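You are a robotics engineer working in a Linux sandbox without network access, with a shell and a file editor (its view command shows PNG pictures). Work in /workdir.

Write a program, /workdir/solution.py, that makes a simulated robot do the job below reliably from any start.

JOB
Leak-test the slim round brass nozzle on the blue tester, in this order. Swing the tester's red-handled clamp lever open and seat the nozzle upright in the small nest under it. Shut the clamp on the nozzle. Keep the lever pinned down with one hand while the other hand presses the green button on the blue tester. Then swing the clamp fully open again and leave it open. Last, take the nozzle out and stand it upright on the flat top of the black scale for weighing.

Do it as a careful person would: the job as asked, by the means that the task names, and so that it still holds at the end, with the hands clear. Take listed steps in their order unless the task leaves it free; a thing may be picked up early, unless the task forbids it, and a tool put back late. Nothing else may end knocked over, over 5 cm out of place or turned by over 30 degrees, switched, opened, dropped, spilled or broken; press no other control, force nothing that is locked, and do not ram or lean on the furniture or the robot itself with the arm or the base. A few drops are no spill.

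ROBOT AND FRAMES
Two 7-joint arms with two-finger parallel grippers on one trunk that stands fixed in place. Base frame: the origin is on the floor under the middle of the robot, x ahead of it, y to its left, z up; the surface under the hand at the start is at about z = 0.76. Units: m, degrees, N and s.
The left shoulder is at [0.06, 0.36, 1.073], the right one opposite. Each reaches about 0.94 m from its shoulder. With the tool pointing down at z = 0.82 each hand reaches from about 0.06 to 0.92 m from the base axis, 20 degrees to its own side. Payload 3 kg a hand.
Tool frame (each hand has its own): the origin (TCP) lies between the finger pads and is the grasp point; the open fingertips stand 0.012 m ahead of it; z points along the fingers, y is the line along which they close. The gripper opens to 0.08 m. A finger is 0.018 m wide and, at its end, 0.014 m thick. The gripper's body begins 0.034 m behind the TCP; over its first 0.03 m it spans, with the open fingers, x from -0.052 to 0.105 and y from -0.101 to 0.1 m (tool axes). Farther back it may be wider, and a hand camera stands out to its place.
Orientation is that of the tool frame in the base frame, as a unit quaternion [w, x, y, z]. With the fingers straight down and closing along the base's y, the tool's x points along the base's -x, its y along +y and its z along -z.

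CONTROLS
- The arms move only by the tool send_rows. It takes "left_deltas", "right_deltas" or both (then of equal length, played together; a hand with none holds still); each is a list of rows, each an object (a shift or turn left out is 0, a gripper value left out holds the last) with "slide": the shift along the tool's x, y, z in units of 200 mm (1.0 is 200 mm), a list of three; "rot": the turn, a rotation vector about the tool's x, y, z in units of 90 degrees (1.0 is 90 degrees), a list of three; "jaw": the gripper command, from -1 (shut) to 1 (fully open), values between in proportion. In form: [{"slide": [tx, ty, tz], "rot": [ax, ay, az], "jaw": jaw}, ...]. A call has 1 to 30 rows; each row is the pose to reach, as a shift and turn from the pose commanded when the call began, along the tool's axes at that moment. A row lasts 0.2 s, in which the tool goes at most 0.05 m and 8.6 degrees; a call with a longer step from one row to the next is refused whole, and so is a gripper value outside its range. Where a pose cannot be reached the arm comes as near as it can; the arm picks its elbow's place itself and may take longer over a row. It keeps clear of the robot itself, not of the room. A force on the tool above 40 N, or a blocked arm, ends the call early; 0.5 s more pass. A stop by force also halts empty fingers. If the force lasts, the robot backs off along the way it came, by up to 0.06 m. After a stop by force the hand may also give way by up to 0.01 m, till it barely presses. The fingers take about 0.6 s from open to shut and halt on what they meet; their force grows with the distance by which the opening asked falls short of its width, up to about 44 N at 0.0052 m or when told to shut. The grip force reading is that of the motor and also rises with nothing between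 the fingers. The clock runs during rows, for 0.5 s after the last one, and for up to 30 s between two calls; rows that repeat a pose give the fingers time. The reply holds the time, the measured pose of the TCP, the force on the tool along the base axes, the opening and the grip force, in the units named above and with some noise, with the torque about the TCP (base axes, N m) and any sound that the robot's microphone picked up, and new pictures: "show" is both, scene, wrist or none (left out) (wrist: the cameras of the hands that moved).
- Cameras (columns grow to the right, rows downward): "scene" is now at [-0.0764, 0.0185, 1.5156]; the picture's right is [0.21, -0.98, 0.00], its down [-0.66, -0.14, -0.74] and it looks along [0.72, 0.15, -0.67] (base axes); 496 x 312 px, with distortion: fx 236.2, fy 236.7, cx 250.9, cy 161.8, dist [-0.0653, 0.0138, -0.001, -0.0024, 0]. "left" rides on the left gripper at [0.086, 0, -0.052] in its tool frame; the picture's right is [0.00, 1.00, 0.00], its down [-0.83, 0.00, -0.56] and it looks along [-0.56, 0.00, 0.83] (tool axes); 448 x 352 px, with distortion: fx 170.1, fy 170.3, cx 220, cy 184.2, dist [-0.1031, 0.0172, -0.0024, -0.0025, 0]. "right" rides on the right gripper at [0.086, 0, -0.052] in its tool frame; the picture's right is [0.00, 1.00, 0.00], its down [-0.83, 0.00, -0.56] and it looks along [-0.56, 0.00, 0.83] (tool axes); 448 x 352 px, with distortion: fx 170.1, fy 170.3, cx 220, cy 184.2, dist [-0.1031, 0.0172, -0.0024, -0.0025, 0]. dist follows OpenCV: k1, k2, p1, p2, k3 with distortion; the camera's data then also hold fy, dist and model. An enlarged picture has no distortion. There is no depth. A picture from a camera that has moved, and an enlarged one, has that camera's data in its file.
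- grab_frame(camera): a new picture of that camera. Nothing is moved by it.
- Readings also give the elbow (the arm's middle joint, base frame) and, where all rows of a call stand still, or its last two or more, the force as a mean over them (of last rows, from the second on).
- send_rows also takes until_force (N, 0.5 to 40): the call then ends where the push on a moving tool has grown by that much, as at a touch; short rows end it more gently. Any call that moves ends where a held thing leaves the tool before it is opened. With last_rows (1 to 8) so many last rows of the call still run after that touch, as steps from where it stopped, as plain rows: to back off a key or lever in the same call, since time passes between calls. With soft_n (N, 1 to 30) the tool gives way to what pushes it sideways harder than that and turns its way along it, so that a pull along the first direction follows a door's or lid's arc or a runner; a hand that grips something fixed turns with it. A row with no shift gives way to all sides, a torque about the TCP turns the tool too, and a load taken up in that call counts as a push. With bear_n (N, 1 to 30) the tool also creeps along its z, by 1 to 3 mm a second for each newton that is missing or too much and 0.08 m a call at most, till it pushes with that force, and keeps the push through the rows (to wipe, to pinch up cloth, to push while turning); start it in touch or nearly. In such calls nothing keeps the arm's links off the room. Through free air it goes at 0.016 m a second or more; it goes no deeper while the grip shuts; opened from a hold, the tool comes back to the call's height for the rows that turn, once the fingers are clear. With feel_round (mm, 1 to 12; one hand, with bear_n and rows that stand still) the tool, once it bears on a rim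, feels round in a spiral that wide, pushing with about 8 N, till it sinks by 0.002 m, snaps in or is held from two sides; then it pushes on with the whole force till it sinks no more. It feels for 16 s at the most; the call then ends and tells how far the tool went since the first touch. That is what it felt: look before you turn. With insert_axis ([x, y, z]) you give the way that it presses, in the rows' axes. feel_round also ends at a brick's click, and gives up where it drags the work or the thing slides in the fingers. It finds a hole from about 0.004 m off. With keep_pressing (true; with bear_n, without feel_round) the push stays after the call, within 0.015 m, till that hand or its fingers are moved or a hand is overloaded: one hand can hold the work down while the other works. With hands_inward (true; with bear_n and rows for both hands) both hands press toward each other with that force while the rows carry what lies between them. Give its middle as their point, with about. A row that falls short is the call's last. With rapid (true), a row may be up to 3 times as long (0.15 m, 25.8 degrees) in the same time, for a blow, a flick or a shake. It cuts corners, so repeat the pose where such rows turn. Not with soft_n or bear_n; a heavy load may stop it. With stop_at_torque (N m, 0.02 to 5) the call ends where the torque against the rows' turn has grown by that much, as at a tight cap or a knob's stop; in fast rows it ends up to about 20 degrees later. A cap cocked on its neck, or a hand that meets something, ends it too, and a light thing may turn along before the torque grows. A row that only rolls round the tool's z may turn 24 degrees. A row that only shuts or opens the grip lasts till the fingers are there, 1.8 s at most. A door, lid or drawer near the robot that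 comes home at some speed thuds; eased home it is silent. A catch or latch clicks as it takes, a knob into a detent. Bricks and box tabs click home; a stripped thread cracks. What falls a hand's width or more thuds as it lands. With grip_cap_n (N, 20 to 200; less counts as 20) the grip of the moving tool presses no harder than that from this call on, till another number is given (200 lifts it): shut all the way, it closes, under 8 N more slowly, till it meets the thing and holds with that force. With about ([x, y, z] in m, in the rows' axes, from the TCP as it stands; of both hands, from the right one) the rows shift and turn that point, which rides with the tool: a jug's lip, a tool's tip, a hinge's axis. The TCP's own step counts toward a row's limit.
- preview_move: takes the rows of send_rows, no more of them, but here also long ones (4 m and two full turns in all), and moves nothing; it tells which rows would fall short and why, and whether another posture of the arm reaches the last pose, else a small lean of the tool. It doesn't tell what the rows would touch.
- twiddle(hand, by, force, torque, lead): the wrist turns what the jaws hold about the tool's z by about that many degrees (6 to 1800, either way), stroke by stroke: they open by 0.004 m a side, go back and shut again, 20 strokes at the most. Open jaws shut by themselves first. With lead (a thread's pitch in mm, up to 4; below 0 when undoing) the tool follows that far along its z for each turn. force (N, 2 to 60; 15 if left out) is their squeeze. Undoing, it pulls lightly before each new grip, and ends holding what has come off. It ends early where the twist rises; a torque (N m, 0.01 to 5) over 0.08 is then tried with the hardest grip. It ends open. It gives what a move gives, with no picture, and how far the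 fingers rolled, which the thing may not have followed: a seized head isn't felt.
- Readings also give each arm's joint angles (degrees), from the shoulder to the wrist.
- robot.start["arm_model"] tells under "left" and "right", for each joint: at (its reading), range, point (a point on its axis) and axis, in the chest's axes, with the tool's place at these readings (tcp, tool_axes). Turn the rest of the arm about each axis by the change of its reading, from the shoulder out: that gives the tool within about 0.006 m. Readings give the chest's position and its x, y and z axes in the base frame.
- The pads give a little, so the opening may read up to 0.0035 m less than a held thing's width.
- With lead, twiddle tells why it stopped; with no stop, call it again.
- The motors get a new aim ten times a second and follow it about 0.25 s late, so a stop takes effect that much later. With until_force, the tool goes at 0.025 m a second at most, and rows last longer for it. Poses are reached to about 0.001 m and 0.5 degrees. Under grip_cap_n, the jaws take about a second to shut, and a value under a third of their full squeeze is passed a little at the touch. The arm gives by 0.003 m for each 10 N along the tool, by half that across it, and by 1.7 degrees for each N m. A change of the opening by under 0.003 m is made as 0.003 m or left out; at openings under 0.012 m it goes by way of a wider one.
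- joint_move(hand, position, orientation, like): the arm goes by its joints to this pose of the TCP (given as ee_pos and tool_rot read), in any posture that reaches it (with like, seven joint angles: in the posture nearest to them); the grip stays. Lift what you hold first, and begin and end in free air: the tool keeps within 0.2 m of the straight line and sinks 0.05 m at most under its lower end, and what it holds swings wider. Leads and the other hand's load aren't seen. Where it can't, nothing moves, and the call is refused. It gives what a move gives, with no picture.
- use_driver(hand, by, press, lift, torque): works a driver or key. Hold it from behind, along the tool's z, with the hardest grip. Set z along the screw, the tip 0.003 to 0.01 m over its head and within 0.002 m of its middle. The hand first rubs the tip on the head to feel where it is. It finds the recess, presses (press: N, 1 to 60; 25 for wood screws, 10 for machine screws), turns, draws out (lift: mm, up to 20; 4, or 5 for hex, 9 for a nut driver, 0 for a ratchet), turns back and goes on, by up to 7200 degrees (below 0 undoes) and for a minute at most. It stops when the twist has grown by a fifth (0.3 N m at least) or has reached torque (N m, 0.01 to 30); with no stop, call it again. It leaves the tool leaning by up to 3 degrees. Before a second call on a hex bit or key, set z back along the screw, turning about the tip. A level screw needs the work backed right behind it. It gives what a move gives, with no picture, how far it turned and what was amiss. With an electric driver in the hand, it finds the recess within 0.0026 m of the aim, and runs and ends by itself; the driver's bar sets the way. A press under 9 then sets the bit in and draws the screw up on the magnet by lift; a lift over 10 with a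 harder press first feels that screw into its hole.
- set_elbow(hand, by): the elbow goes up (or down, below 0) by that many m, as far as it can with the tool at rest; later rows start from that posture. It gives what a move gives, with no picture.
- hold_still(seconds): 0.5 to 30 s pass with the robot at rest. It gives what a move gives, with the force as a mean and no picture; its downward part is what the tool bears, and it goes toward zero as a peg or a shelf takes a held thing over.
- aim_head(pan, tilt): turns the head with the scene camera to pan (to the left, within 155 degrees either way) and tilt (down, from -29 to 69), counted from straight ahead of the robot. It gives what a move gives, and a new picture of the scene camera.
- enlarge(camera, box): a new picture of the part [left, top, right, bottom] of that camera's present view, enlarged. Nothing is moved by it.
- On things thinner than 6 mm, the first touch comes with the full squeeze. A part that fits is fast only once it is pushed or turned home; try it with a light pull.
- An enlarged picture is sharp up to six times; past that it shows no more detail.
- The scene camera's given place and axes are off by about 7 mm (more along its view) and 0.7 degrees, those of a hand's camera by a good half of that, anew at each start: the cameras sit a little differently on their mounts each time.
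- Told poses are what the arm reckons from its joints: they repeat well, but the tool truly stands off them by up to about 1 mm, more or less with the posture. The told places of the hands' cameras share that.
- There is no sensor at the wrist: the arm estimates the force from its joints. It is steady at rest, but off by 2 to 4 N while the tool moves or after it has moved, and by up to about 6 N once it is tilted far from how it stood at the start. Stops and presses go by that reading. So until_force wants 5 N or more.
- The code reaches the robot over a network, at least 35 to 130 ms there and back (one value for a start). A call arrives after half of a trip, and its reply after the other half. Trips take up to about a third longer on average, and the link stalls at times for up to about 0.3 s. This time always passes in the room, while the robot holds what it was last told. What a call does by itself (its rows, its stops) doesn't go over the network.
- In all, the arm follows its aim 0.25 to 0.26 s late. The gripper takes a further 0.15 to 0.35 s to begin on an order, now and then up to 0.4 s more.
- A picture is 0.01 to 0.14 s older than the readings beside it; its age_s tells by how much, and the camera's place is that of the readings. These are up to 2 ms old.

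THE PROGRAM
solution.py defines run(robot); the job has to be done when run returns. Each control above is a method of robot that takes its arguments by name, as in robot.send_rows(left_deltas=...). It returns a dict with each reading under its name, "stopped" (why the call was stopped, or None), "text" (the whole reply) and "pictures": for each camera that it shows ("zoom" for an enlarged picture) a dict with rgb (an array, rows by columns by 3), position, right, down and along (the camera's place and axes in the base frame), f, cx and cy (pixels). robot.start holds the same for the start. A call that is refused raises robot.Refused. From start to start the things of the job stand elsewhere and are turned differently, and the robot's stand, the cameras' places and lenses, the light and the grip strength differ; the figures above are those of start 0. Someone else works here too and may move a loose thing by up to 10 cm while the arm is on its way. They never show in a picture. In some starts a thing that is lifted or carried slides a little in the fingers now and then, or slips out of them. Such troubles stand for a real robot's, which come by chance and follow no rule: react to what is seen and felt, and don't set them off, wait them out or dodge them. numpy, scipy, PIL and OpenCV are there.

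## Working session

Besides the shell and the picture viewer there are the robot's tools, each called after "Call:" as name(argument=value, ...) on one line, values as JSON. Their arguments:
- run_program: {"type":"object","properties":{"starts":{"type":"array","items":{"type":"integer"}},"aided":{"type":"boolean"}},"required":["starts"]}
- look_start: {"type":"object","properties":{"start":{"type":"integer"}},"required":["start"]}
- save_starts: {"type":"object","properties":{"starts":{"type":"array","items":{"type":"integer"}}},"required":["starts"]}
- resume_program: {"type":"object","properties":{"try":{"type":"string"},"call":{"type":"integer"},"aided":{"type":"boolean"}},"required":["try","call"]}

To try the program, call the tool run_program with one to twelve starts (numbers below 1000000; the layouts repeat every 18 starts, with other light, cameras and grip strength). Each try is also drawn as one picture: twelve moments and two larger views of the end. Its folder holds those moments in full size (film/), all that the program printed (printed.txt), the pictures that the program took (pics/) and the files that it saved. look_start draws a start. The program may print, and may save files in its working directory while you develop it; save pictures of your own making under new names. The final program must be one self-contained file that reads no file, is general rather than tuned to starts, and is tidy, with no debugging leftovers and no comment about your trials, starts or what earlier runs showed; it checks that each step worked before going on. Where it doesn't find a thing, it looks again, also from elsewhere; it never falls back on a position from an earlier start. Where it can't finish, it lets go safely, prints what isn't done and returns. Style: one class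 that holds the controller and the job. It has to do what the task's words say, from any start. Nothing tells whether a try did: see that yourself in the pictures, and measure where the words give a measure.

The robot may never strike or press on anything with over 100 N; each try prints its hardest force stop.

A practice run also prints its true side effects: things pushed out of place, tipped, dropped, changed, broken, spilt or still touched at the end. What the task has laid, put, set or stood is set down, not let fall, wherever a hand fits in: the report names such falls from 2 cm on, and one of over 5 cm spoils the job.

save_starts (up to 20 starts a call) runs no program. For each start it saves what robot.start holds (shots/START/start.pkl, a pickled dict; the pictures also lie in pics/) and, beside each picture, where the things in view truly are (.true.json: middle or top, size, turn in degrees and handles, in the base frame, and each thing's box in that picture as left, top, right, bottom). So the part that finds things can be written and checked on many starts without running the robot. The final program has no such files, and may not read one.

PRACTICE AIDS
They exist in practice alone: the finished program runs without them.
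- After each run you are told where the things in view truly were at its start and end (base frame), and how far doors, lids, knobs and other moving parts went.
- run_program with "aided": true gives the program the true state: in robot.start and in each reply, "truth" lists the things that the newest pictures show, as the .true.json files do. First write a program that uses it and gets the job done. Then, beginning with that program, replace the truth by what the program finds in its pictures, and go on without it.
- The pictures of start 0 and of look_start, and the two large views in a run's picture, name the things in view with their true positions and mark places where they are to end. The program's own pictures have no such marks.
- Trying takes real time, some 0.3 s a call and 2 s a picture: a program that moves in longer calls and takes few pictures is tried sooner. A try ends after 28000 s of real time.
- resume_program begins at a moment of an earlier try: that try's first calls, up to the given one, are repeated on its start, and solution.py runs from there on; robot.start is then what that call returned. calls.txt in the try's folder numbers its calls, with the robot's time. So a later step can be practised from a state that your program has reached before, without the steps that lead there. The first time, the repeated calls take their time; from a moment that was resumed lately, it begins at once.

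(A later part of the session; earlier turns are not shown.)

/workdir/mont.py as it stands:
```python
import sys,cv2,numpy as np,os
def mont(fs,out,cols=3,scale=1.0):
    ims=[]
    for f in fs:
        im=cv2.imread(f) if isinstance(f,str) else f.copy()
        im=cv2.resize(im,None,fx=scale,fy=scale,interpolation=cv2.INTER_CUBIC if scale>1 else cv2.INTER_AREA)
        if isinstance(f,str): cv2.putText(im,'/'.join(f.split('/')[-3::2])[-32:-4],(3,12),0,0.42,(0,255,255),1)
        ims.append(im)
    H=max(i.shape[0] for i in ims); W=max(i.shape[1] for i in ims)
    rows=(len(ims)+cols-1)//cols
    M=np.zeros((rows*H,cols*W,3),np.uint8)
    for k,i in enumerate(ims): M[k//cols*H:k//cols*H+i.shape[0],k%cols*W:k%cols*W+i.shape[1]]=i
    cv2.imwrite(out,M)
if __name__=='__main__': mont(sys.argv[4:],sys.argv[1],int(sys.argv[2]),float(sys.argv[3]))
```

```bash
cd /workdir && wc final.py dev.py && sed -n 1,420p final.py
```

```text
  861  5071 42836 final.py
   65   423  3902 dev.py
  926  5494 46738 total
"""Leak-test the brass nozzle on the blue tester, then stand it on the scale.

Places are in the tester's frame: the origin is the floor of the nest, x points to the tester's back, y to its left
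and z up. The tester's white labels give that frame and also how the three cameras sit on their mounts.
A pose is (x, y, z, yaw, lean): at yaw 0 the fingers close along y, and a positive lean points them forward.
"""
import itertools

import cv2
import numpy as np
from scipy.ndimage import maximum_filter1d, uniform_filter1d
from scipy.optimize import least_squares, minimize
from scipy.spatial.transform import Rotation

UP = np.array([0.0, 0.0, 1.0])
SIDES = {"left": 1, "right": -1}
TABLE_HEIGHT = 0.76
REST_JOINTS = [0, -25, 0, 132, 0, 72, 0]

# The tester. Rectangles are (x, y, half length in x, half length in y); boxes add their top and their turn.
TABLE = -0.035
NEST_TOP = 0.012
PLATE = (0.03, -0.065, 0.10, 0.14, 0.0, 0)
FIXTURES = [PLATE,
            (0.0, 0.0, 0.025, 0.025, NEST_TOP, 0),    # nest block
            (-0.02, -0.135, 0.017, 0.017, 0.017, 0),  # start button
            (0.072, -0.125, 0.012, 0.057, 0.015, 0),  # lamps
            (0.31, -0.19, 0.11, 0.30, 0.12, 0)]       # control box behind the tester
LABELS = np.array([(-0.052, -0.135, 0.007, 0.035), (0.045, -0.080, 0.007, 0.018), (0.045, -0.125, 0.007, 0.018),
                   (0.045, -0.170, 0.007, 0.018), (0.110, -0.125, 0.007, 0.055)])
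LAMPS = np.array([(0.072, -0.080, 0.007), (0.072, -0.125, 0.007), (0.072, -0.170, 0.007)])
BUTTON = np.array([-0.02, -0.135, 0.017])
PIVOT = np.array([0.1, 0.0, 0.072])
FREE_ANGLE = 18     # from here up the lever is clear of its over-centre spring
OPEN_ANGLE = 100
SURVEY = {"right": [(-0.01, -0.10, 0.24, 100, 5), (0.0, -0.14, 0.16, 80, 25), (-0.01, -0.10, 0.14, 30, 0),
                    (-0.01, -0.10, 0.15, -30, 0)],
          "left": [(-0.07, -0.06, 0.24, -100, 5), (-0.06, -0.085, 0.17, -80, 28), (-0.07, -0.06, 0.14, -30, 0),
                   (-0.07, -0.06, 0.15, 30, 0)]}
STAND_SPOT = np.array([-0.048, -0.062, 0.0])    # a leaning hand's camera hangs over the plate's edge here
LAY_SPOT = np.array([-0.2, -0.04, TABLE])

# Turned parts, as rows of (height, radius).
HANDLE = np.array([(0, 10.5), (87, 10.5)]) / 1000
NOZZLE = np.array([(0, 8.3), (13, 8.3), (13, 11), (21.5, 11), (25, 6.5), (40, 6.5), (40, 7.9), (45, 7.9), (50, 6.2)]) / 1000
GRIP_HEIGHT = 0.04
SCALE_HALF = (0.11, 0.085)
SCALE_TOP = -0.017


# ---------------------------------------------------------------- geometry

def turn(axes, degrees):
    return Rotation.from_euler(axes, degrees, degrees=True).as_matrix()


def attitude(pose):
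    """The tool's axes at a pose, or at each of an array of poses."""
    return turn("ZY", np.asarray(pose)[..., 3:] * [1, -1] + [0, 180])


def shifted(pose, shift):
    return pose + np.append(shift, [0, 0])


def backed(pose, distance):
    """The pose drawn back along the fingers."""
    return shifted(pose, -distance * attitude(pose)[:, 2])


def spaced(stops, step):
    """Poses at even steps along the line through the stops; 2 degrees count as 1 cm."""
    stops = np.array(stops, float)
    way = np.append(0, np.cumsum(np.linalg.norm(np.diff(stops, axis=0) / [1, 1, 1, 200, 200], axis=1)))
    marks = np.linspace(0, way[-1], int(way[-1] / step) + 2)
    return np.stack([np.interp(marks, way, column) for column in stops.T], 1)


def lattice(half, cell):
    """A level grid of points round the origin, rows along x and columns along y."""
    xs, ys = (np.arange(-round(h / cell), round(h / cell) + 1) * cell for h in half)
    return np.stack(np.meshgrid(xs, ys, 0.0, indexing="ij"), -1)[:, :, 0]


def hand_points(opening):
    """Points that span the fingers and the gripper's body, in the tool frame."""
    fingers = [(x, side * (opening / 2 + out), z) for x in (-0.009, 0.009) for side in (-1, 1)
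               for out, z in ((0, 0.012), (0.014, 0.012), (0.025, -0.02))]
    body = itertools.product(np.linspace(-0.052, 0.105, 6), np.linspace(-0.1, 0.1, 8), np.linspace(-0.034, -0.19, 5))
    return np.array([*fingers, *body])


def rings(profile, foot, axis):
    """Points on a turned part, a ring for each row of its profile."""
    angles = np.linspace(0, 2 * np.pi, 32, endpoint=False)
    circle = np.stack([np.cos(angles), np.sin(angles)], 1) @ np.linalg.svd([axis])[2][1:]
    return foot + profile[:, :1, None] * axis + profile[:, 1:, None] * circle


def handle_point(angle):
    return PIVOT + turn("y", angle) @ [-0.192, 0, 0.010]


def pinch_pose(angle):
    """The lever's handle between the finger pads."""
    return np.array([*handle_point(angle), 0, (angle - FREE_ANGLE) / 2])


def ring_pose(angle):
    """The fingers closed round the lever's handle, which holds whatever the grip's strength."""
    return backed(np.array([*handle_point(angle), 0, -angle - 9]), -0.02)


# ---------------------------------------------------------------- pictures

def project(view, points):
    """The pixels at which a view shows these points."""
    local = (points - view["at"]) @ view["axes"]
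    x, y = np.moveaxis(local[..., :2] / np.maximum(local[..., 2:], 1e-4), -1, 0)
    k1, k2, p1, p2, k3 = view["dist"]
    r2 = np.minimum(x * x + y * y, 4.0)
    gain = 1 + r2 * (k1 + r2 * (k2 + r2 * k3)) + 2 * np.clip(p1 * y + p2 * x, -0.05, 0.05)
    return np.stack([x * gain + p2 * r2, y * gain + p1 * r2, np.ones_like(x)], -1) @ view["lens"][:2].T


def at_height(start, direction, z):
    return start + direction * (z - start[2]) / direction[2]


def colours(view, grid):
    """What a view shows at a grid of points; black outside the picture."""
    return cv2.remap(view["rgb"], project(view, grid).astype(np.float32), None, cv2.INTER_LINEAR)


def yellowness(rgb):
    """Above 0 for brass and card, below 0 for blue."""
    return np.log((np.minimum(1.5 * rgb[..., 0], rgb[..., 1]) + 12) / (rgb[..., 2] + 12))


def draw_rectangles(grid, rectangles, soft):
    inside = [np.min(np.array(r[2:]) - np.abs(grid[..., :2] - r[:2]), -1) for r in rectangles]
    return np.clip(np.max(inside, 0) / soft + 0.5, 0, 1).astype(np.float32)


def outline(view, profile, foot, axis):
    """A turned part as the view would show it: 1 inside, 0 outside."""
    pixels = np.clip(project(view, rings(profile, foot, axis)) * 16, -1e5, 1e5).round().astype(np.int32)
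    mask = np.zeros(view["rgb"].shape[:2], np.float32)
    for lower, upper in zip(pixels, pixels[1:]):
        cv2.fillConvexPoly(mask, cv2.convexHull(np.vstack([lower, upper])), 1.0, cv2.LINE_8, 4)
    return mask


def match(image, pattern):
    """The best correlation with a pattern, and its shift (rows, columns, 0) from the image's middle."""
    scores = cv2.matchTemplate(image, pattern, cv2.TM_CCOEFF_NORMED)
    j, i = np.add(cv2.minMaxLoc(scores[1:-1, 1:-1])[3], 1)
    fine = [(c - a) / max(4 * b - 2 * a - 2 * c, 1e-9) for a, b, c in (scores[i - 1:i + 2, j], scores[i, j - 1:j + 2])]
    return scores[i, j], np.append(np.clip(fine, -1, 1) + [i, j] - np.subtract(scores.shape, 1) / 2, 0)


def peaks(grid, values, apart, count):
    """The grid's points with the highest values, kept apart from each other."""
    for _ in range(count):
        best = grid[np.unravel_index(np.argmax(values), values.shape)]
        values = values * (np.linalg.norm(grid - best, axis=-1) > apart)
        yield best


def match_labels(view, labels, slack, cell, origin=0.0, yaw=0.0):
    """The likeness of white labels that lie within slack of their places, and the origin that they give."""
    low, high = np.min(labels[:, :2] - labels[:, 2:], 0), np.max(labels[:, :2] + labels[:, 2:], 0)
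    middle, half = np.append((low + high) / 2, 0), (high - low) / 2 + 8 * cell
    red = colours(view, origin + (lattice(half + slack, cell) + middle) @ turn("z", yaw).T)[..., 0]
    unlettered = cv2.morphologyEx(red, cv2.MORPH_CLOSE, np.ones((2 * round(0.0015 / cell) + 1,) * 2))
    likeness, shift = match(unlettered, draw_rectangles(lattice(half, cell) + middle, labels, 0.002))
    return likeness, origin + turn("z", yaw) @ shift * cell


def label_rays(view):
    """Pairs of a label's place and the direction in which the camera sees it; none if too few are clear."""
    origin = match_labels(view, LABELS, 0.04, 0.001)[1]
    pairs = []
    for label in LABELS:
        place = np.append(label[:2], 0)
        likeness, shift = match_labels(view, label[None], 0.005, 0.0005, origin)
        if likeness > 0.8 and colours(view, place + shift + lattice(label[2:] + 0.003, 0.001)).any(-1).all():
            pairs.append((place, (place + shift - view["at"]) @ view["axes"]))
    return pairs if len(pairs) >= 4 else []


def lever_angle(view):
    """How far the red handle is swung open; None where it isn't seen."""
    r, g, b = np.moveaxis(view["rgb"], -1, 0)
    red = (r > 1.5 * g + 15) & (b > 0.8 * g)
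    fits = []
    for angle in np.arange(-4, 108, 0.5):
        mask = outline(view, HANDLE, PIVOT + turn("y", angle) @ [-0.12, 0, 0], turn("y", angle + 8) @ [-1, 0, 0])
        fits.append((2 * mask[red].sum() - mask.sum(), angle))
    score, angle = max(fits)
    return angle if score > 0 else None


def nest_hole(view):
    """The middle of the nest's hole, from the front half of its rim; None where it isn't seen."""
    cell, front = 0.00025, np.array([-0.008, 0, 0])
    red = colours(view, lattice((0.011, 0.019), cell) + front + NEST_TOP * UP)[..., 0]
    pattern = np.clip((np.linalg.norm(lattice((0.006, 0.014), cell) + front, axis=-1) - 0.01) / 0.0005 + 0.5, 0, 1)
    likeness, shift = match(np.minimum(red, 0.6 * red.max()), pattern.astype(np.float32))
    return shift * cell if likeness > 0.7 else None


def scale_box(view, carton):
    """The box of the black scale, from its four edges, which stay dark under glare; None where it isn't seen."""
    cell = 0.003
    fits = []
    for yaw in range(-90, 90, 5):
        grid = lattice((0.5, 0.5), cell) @ turn("z", yaw).T + [-0.03, 0.12, SCALE_TOP]
        light = colours(view, grid).max(-1)
        seen = cv2.erode(light, np.ones((9, 9))) > 0
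        light = cv2.GaussianBlur(np.log(light + 12), (0, 0), 1)
        scores = 0
        for axis, side in itertools.product((0, 1), (-1, 1)):
            edge = np.clip(side * np.gradient(light, axis=axis) / 0.06, -1, 1) * seen
            edge = uniform_filter1d(edge, round(1.7 * SCALE_HALF[1 - axis] / cell), 1 - axis)
            scores += np.roll(maximum_filter1d(edge, 5, axis) + edge, -side * round(SCALE_HALF[axis] / cell), axis) / 8
        free = (grid[..., 1] > carton + 0.08) & (np.linalg.norm((grid - grid.mean((0, 1))) / [0.25, 0.36, 1], axis=-1) < 1)
        free &= np.any(np.abs(grid[..., :2] - PLATE[:2]) - 0.07 > PLATE[2:4], -1)
        _, score, _, (j, i) = cv2.minMaxLoc(cv2.blur(scores, (3, 3)) * free)
        fits.append((score, (*grid[i, j, :2], *SCALE_HALF, SCALE_TOP, yaw)))
    score, box = max(fits)
    return box if score > 0.3 else None


def carton_side(view):
    """The y up to which the carton takes up the bench right of the tester."""
    grid = lattice((0.14, 0.22), 0.003) + [-0.15, -0.4, TABLE]
    covered = np.mean(yellowness(colours(view, grid)) > 0.2, 0) > 0.5
    return grid[0, covered, 1].max(initial=-0.62)


def brass_spots(view, carton):
    """Places in line with small yellow things on the bench, the clearest first."""
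    cell = 0.003
    grid = lattice((0.32, 0.5), cell) + [-0.08, 0.02, -0.01]
    small = cv2.morphologyEx(np.clip(yellowness(colours(view, grid)), 0, 1), cv2.MORPH_TOPHAT, np.ones((15, 15)))
    return peaks(grid, cv2.GaussianBlur(small, (0, 0), 0.008 / cell) * (grid[..., 1] > carton), 0.04, 5)


def fit_nozzle(views, place_of, start, blurs=(0.004, 0.001)):
    """Fit place_of(x) -> (foot, axis), x in m, to the brass outline in the views. Gives likeness, foot and axis."""
    x = np.array(start, float)
    brass = [np.clip(yellowness(view["rgb"]) / 0.55, 0, 1) for view in views]
    scales = [view["lens"][0, 0] / np.linalg.norm(place_of(x)[0] - view["at"]) for view in views]

    def masks(y):
        return [outline(view, NOZZLE, *place_of(y)) for view in views]

    for blur in blurs:
        edges = [seen - cv2.GaussianBlur(seen, (0, 0), blur * scale + 1) for seen, scale in zip(brass, scales)]
        options = dict(initial_simplex=np.vstack([x, x + np.eye(len(x)) * blur]), xatol=blur / 20, fatol=np.inf)
        x = minimize(lambda y: -sum(map(np.vdot, masks(y), edges)), x, method="Nelder-Mead", options=options).x
    likeness = []
    for mask, seen, scale in zip(masks(x), brass, scales):
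        near = cv2.GaussianBlur(mask, (0, 0), 0.002 * scale + 1) > 0.01
        likeness.append(cv2.matchTemplate(seen[near], mask[near], cv2.TM_CCOEFF_NORMED).item() if near.any() else 0)
    return (np.mean(likeness), *place_of(x))


def bore_contrast(view, foot):
    """How clearly a dark bore shows in the top of a nozzle that stands there, from 0 to 1."""
    bore, top = (outline(view, np.array([(0.049, r), (0.049, r)]), foot, UP) for r in (0.003, 0.006))
    inner, outer = (np.vdot(mask, view["rgb"][..., 0]) / (mask.sum() + 1) for mask in (bore, top - bore))
    return max(outer - inner, 0) / (outer + 10)


def likeliest(fits):
    return max(fits, key=lambda fit: fit[0])


def loose_place(foot, axis):
    """A nozzle's place as a function of shifts in x and y and, where given, of a turn, a rise and a slope."""
    def place_of(x):
        dx, dy, yaw, dz, slope = np.pad(x, (0, 5 - len(x)))
        new = turn("z", 2000 * yaw) @ axis + 35 * slope * UP
        new /= np.linalg.norm(new)
        return foot + 0.025 * (axis - new) + [dx, dy, dz], new
    return place_of


class LeakTest:
    """The controller and the job. A step that doesn't work raises RuntimeError."""

    def __init__(self, robot):
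        self.robot = robot
        self.state = robot.start
        self.frame = np.zeros(4)    # the tester's x, y, z and yaw in the base frame
        self.mounts = {camera: np.zeros(6) for camera in ("scene", *SIDES)}
        self.angle = 0.0            # of the lever
        self.scale = None           # its box
        self.carton = -1.0
        self.nozzle = None          # foot and axis where it was last seen
        self.held = None            # foot and axis in the tool frame while it is in the fingers
        self.hand = "left"          # the hand that handles the nozzle

    # ------------------------------------------------------------ readings

    def local(self, point):
        return (point - self.frame[:3]) @ turn("z", self.frame[3])

    def tool_axes(self, hand):
        return turn("z", -self.frame[3]) @ Rotation.from_quat(np.roll(self.state[hand + "_tool_rot"], -1)).as_matrix()

    def pose(self, hand):
        axes = self.tool_axes(hand)
        yaw, lean = np.degrees(np.arctan2([-axes[0, 1], -axes[2, 0]], [axes[1, 1], -axes[2, 2]]))
        return np.array([*self.local(self.state[hand + "_ee_pos"]), self.wrist_yaw(hand, yaw), lean])

    @staticmethod
    def wrist_yaw(hand, yaw):
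        """The same direction, counted within the turn that this wrist can make."""
        middle = -85 * SIDES[hand]
        return (yaw - middle + 180) % 360 - 180 + middle

    def force(self, hand):
        return self.state[hand + "_force"] @ turn("z", self.frame[3])

    def stretch(self, hand, place):
        """The level distance of a place from the hand's shoulder."""
        return np.linalg.norm(place[:2] - self.local([0.06, 0.36 * SIDES[hand], 0])[:2])

    def view(self, camera, picture):
        """A picture with its camera's corrected place and axes."""
        axes = np.transpose([picture["right"], picture["down"], picture["along"]])
        mount = self.mounts[camera]
        lens = [[picture["f"], 0, picture["cx"]], [0, picture.get("fy", picture["f"]), picture["cy"]], [0, 0, 1]]
        return dict(camera=camera, picture=picture, rgb=picture["rgb"], lens=np.array(lens, float),
                    dist=picture.get("dist", np.zeros(5)), at=self.local(picture["position"] + axes @ mount[:3]),
                    axes=turn("z", -self.frame[3]) @ axes @ Rotation.from_rotvec(mount[3:]).as_matrix())

    def look(self, camera):
        picture = self.robot.grab_frame(camera=camera)["pictures"][camera]
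        return self.view(camera, dict(picture, rgb=np.float32(picture["rgb"])))

    def zoom(self, view, place, radius):
        """An enlarged view of what lies round a place."""
        size = np.array(view["rgb"].shape[1::-1])
        middle = project(view, place)
        half = np.abs(project(view, place + radius * np.eye(3)) - middle).max()
        half = np.clip(half, size[1] / 12, size[1] / 2 - 1)
        middle = np.clip(middle, half, size - half)
        box = [int(edge) for edge in (*middle - half, *middle + half)]
        picture = self.robot.enlarge(camera=view["camera"], box=box)["pictures"]["zoom"]
        return self.view(view["camera"], dict(picture, rgb=np.float32(picture["rgb"])))

    # ------------------------------------------------------------ moving

    def rows(self, hand, poses):
        here, axes = self.pose(hand), self.tool_axes(hand)
        return [{"slide": ((pose - here)[:3] @ axes / 0.2).tolist(),
                 "rot": (Rotation.from_matrix(axes.T @ attitude(pose)).as_rotvec(degrees=True) / 90).tolist()}
                for pose in poses]

    def send(self, hand, rows, **options):
        """Play rows. Tells whether they ended at a touch that was asked for; any other stop is raised."""
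        self.state = self.robot.send_rows(**{hand + "_deltas": rows}, **options)
        stop = self.state["stopped"]
        if stop and not ("until_force" in options and "asked" in stop):
            raise RuntimeError(f"the {hand} arm stopped: {stop}")
        return bool(stop)

    def move(self, hand, *stops, step=0.035, slack=0.008, **options):
        """Go through the stops and come to rest at the last, or at a touch if until_force is given."""
        poses = [*spaced([self.pose(hand), *stops], step)[1:]]
        poses += poses[-1:] * 3
        for first in range(0, len(poses), 30):
            if self.send(hand, self.rows(hand, poses[first:first + 30]), **options):
                return True
            if np.linalg.norm((self.pose(hand) - poses[:first + 30][-1])[:3]) > slack:
                raise RuntimeError(f"the {hand} arm fell short")
        return False

    def grip(self, hand, opening, cap=200):
        self.send(hand, [{"jaw": opening / 0.04 - 1}] * 2, grip_cap_n=cap)
        return self.state[hand + "_opening"]

    def ground(self, points, margin=0.0, extra=()):
        """The height of whatever stands on the bench within margin of each point."""
        tip = handle_point(self.angle)
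        front = min(tip[0] - 0.02, 0.075)
        boxes = [*FIXTURES, *extra, *filter(None, [self.scale]), (0, self.carton - 0.49, 1, 0.5, 0.095, 0),
                 ((front + 0.15) / 2, -0.005, (0.15 - front) / 2, 0.028, tip[2] + 0.02, 0)]
        tops = [np.where(np.all(np.abs((points[..., :2] - box[:2]) @ turn("z", box[5])[:2, :2]) - margin < box[2:4], -1),
                         box[4], TABLE) for box in boxes]
        return np.max(tops, 0)

    def headroom(self, poses, body, margin, extra=()):
        """How high points that ride with the tool stay over the bench, at each pose."""
        points = poses[:, None, :3] + body @ attitude(poses).transpose(0, 2, 1)
        return np.min(points[..., 2] - self.ground(points, margin, extra), 1)

    def travel(self, hand, goal):
        """Take the empty hand to a pose, over whatever is in the way."""
        poses = spaced([self.pose(hand), goal], 0.01)
        nozzle = [(*self.nozzle[0][:2], 0.012, 0.012, self.nozzle[0][2] + 0.05, 0)] if self.nozzle else []
        poses[:, 2] += np.maximum(0.02 - self.headroom(poses, hand_points(0.05), 0.02, nozzle), 0)
        self.move(hand, *poses, goal, step=0.03)

    def park(self):
        """Take both hands up and out of the head camera's way, with the arms in their usual posture."""
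        for hand, side in SIDES.items():
            rest = [0.48, 0.39 * side, 1.15]
            if np.linalg.norm(np.subtract(self.state[hand + "_ee_pos"], rest)) > 0.02:
                self.travel(hand, np.array([*self.local(rest), -self.frame[3], 0]))
                self.state = self.robot.joint_move(hand=hand, position=rest, orientation=[0, 0, 1, 0], like=REST_JOINTS)

    # ------------------------------------------------------------ finding the tester

    def find_tester(self):
        """Set the frame roughly, from a blue patch that bears the labels. Gives the view that shows them."""
```

```bash
cd /workdir && cat dev.py ed.py tc.sh lg.py; ls; ls runs
```

```text
# ======================= DEV WRAPPER =======================
import pickle, traceback
TR = None
def note(*a): print(*a, file=TR, flush=True)
def fmt(x):
    if isinstance(x, dict): return 'view'
    if isinstance(x, (tuple, list)): return '(' + ' '.join(map(fmt, x)) + ')'
    if isinstance(x, np.ndarray): return str(np.round(x.astype(float), 4).tolist())
    if isinstance(x, (float, np.floating)): return '%.4g' % x
    if callable(x): return 'fn'
    return str(x)
class Rec:
    def __init__(s, r): s.r = r; s.start = r.start; s.Refused = r.Refused; s.truth = None; s.n = 0
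    def __getattr__(s, name):
        def call(**k):
            s.n += 1; out = getattr(s.r, name)(**k)
            if name in ('grab_frame', 'enlarge'): s.truth = out.get('truth')
            if name == 'preview_move' and 'every row' not in out['text']: note('    preview', out['text'][:200])
            if 'feel_round' in k: note('    FEEL', out['text'][-400:])
            return out
        return call
def traced(f, name):
    def g(s, *a, **k):
        if name not in QUIET: note(f'>{name}', fmt(a), f'call{s.robot.n}')
        s.tags.append(name)
        try: out = f(s, *a, **k)
        except Exception as e: note(f'!{name}', repr(e)); raise
        finally: s.tags.pop()
        if name in ('see_nozzle', 'approach'): note(f'<{name}', fmt(out), fmt(s.nozzle), 'TRUE', s.true_nozzle())
        elif name in ('check_hold', 'pick'): note(f'<{name}', fmt(s.held), 'foot', fmt(s.held_foot()), 'TRUE', s.true_nozzle())
        elif name == 'see_lever': note('<lever', s.angle, [t['now'] for t in s.robot.truth or [] if t['name'] == 'leak tester clamp'])
        elif name == 'survey': note('<survey', fmt(s.frame), fmt(list(s.mounts.values())))
        elif name == 'search_bench': note('<search', fmt(s.scale), fmt(s.carton))
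        elif out is not None: note(f'<{name}', fmt(out))
        return out
    return g
QUIET = ('identify', 'check_hold', 'adjust', 'lamp_light', 'see_lever', 'choose_grasp', 'see_nozzle')
class Dev(LeakTest):
    def true_nozzle(s):
        return [(fmt(s.local(np.array(t['centre']))), t['tilt']) for t in s.robot.truth or [] if t['name'] == 'brass nozzle']
    def keep(s, v, z):
        s.log.append(dict(tag=s.tags[-1] if s.tags else '', zoom=z, view=dict(v, rgb=v['rgb'].astype(np.uint8), picture=dict(v['picture'], rgb=None)), truth=s.robot.truth, frame=s.frame.copy(), nozzle=s.nozzle, held=s.held, scale=s.scale, carton=s.carton, angle=s.angle, hand=s.hand, state={k: x for k, x in s.state.items() if k not in ('pictures', 'truth', 'arm_model')}))
        if z: note('    pic', len(s.log) - 1, v['camera'])
        return v
    def look(s, c): return s.keep(LeakTest.look(s, c), False)
    def zoom(s, *a): return s.keep(LeakTest.zoom(s, *a), True)
    def send(s, h, rows, **k):
        try: return LeakTest.send(s, h, rows, **k)
        finally:
            st = s.state; p = s.pose(h)
            note('   ', s.robot.n, h[0], 't', st['t'], (p[:3] * 1000).round(1).tolist(), p[3:].round(1).tolist(), 'F', st[h + '_force'], 'op', st[h + '_opening'], st[h + '_grasp_force'], 'J', np.round(st[h + '_joint angles']).astype(int).tolist(), st['stopped'] or '', st.get('heard', ''))
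for _n in ('survey', 'open_clamp', 'shut_clamp', 'ease_lever', 'swing_lever', 'run_test', 'search_bench', 'approach', 'pick', 'carry', 'lower', 'put_in_nest', 'put_on', 'release', 'let_go', 'seat_nozzle', 'weigh_nozzle') + QUIET:
    setattr(Dev, _n, traced(getattr(LeakTest, _n), _n))
_nest_hole = nest_hole
def nest_hole(v):
    out = _nest_hole(v); note('<hole', fmt(out)); return out
def run(robot):
    global TR
    TR = open('trace.txt', 'w'); j = Dev(Rec(robot)); j.log = []; j.tags = []
    try: main(j)
    except Exception: print(traceback.format_exc()[-900:])
    print('t', j.state['t'], 'calls', j.robot.n); pickle.dump(j.log, open('log2.pkl', 'wb')); TR.close()
def main(j): j.run()
def edit(pairs,f='final.py'):
    s=open(f).read()
    for a,b in pairs:
        assert s.count(a)==1,(s.count(a),a)
        s=s.replace(a,b)
    open(f,'w').write(s)
def swap(start,end,new,f='final.py'):
    s=open(f).read(); assert s.count(start)==1,start; i=s.index(start); j=s.index(end,i+1); open(f,'w').write(s[:i]+new+s[j:])
# tc.sh RUN : compact trace
for d in runs/$1*; do echo == $d; grep -E '^(!|<check|<hole|<lower|<pick|<approach|<survey|    FEEL|    preview)' $d/trace.txt | cut -c1-${2:-170}; done
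import pickle,glob,sys
from final import *
from mont import mont
def load(run):
    L=pickle.load(open(sorted(glob.glob(f'runs/{run}*/log2.pkl'),key=len)[0],'rb'))
    for e in L: e['view']['rgb']=e['view']['rgb'].astype(np.float32)
    return L
def job(e):
    j=LeakTest(type('R',(),{'start':e['state']}))
    for k in('frame','nozzle','held','scale','carton','angle','hand'): setattr(j,k,e[k])
    return j
def true(e,name='brass nozzle'):
    t=[t for t in e['truth'] or [] if t['name']==name]
    return (job(e).local(np.array(t[0]['centre'])),t[0].get('tilt')) if t else None
def over(v,place=None,txt='',br=False):
    im=v['rgb'].astype(np.uint8)[...,::-1].copy()
    if br: im=cv2.cvtColor((np.clip(yellowness(v['rgb'])/1.0,0,1)*255).astype(np.uint8),cv2.COLOR_GRAY2BGR)
    if place is not None:
        m=(outline(v,NOZZLE,*place)>0.5).astype(np.uint8)
        cv2.drawContours(im,cv2.findContours(m,cv2.RETR_LIST,cv2.CHAIN_APPROX_NONE)[0],-1,(0,0,255),1)
    cv2.putText(im,txt,(3,18),0,0.6,(0,255,255),2); return im
if __name__=='__main__':
    L=load(sys.argv[1]); mont([over(L[int(i)]['view'],None,i+' '+L[int(i)]['tag']) for i in sys.argv[4:]],'pics/a.png',int(sys.argv[2]),float(sys.argv[3]))
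aided1.py
base.py
d1.py
d10.py
d2.py
d3.py
d4.py
d5.py
d6.py
d7.py
d8.py
d9.py
dev.py
ed.py
final.py
lg.py
mont.py
nz.py
old2new.py
pics
runs
shots
show.py
solution.py
start0
t_scale.py
tc.sh
tools.py
tr.py
vis.py
002_start1
003_start0
004_start17
005_start17
006_start0
006_start1
007_start1
008_start17
009_start17
010_start12
010_start13
010_start14
010_start2
010_start4
010_start5
010_start7
010_start9
011_start0
012_start0
012_start17
012_start4
```

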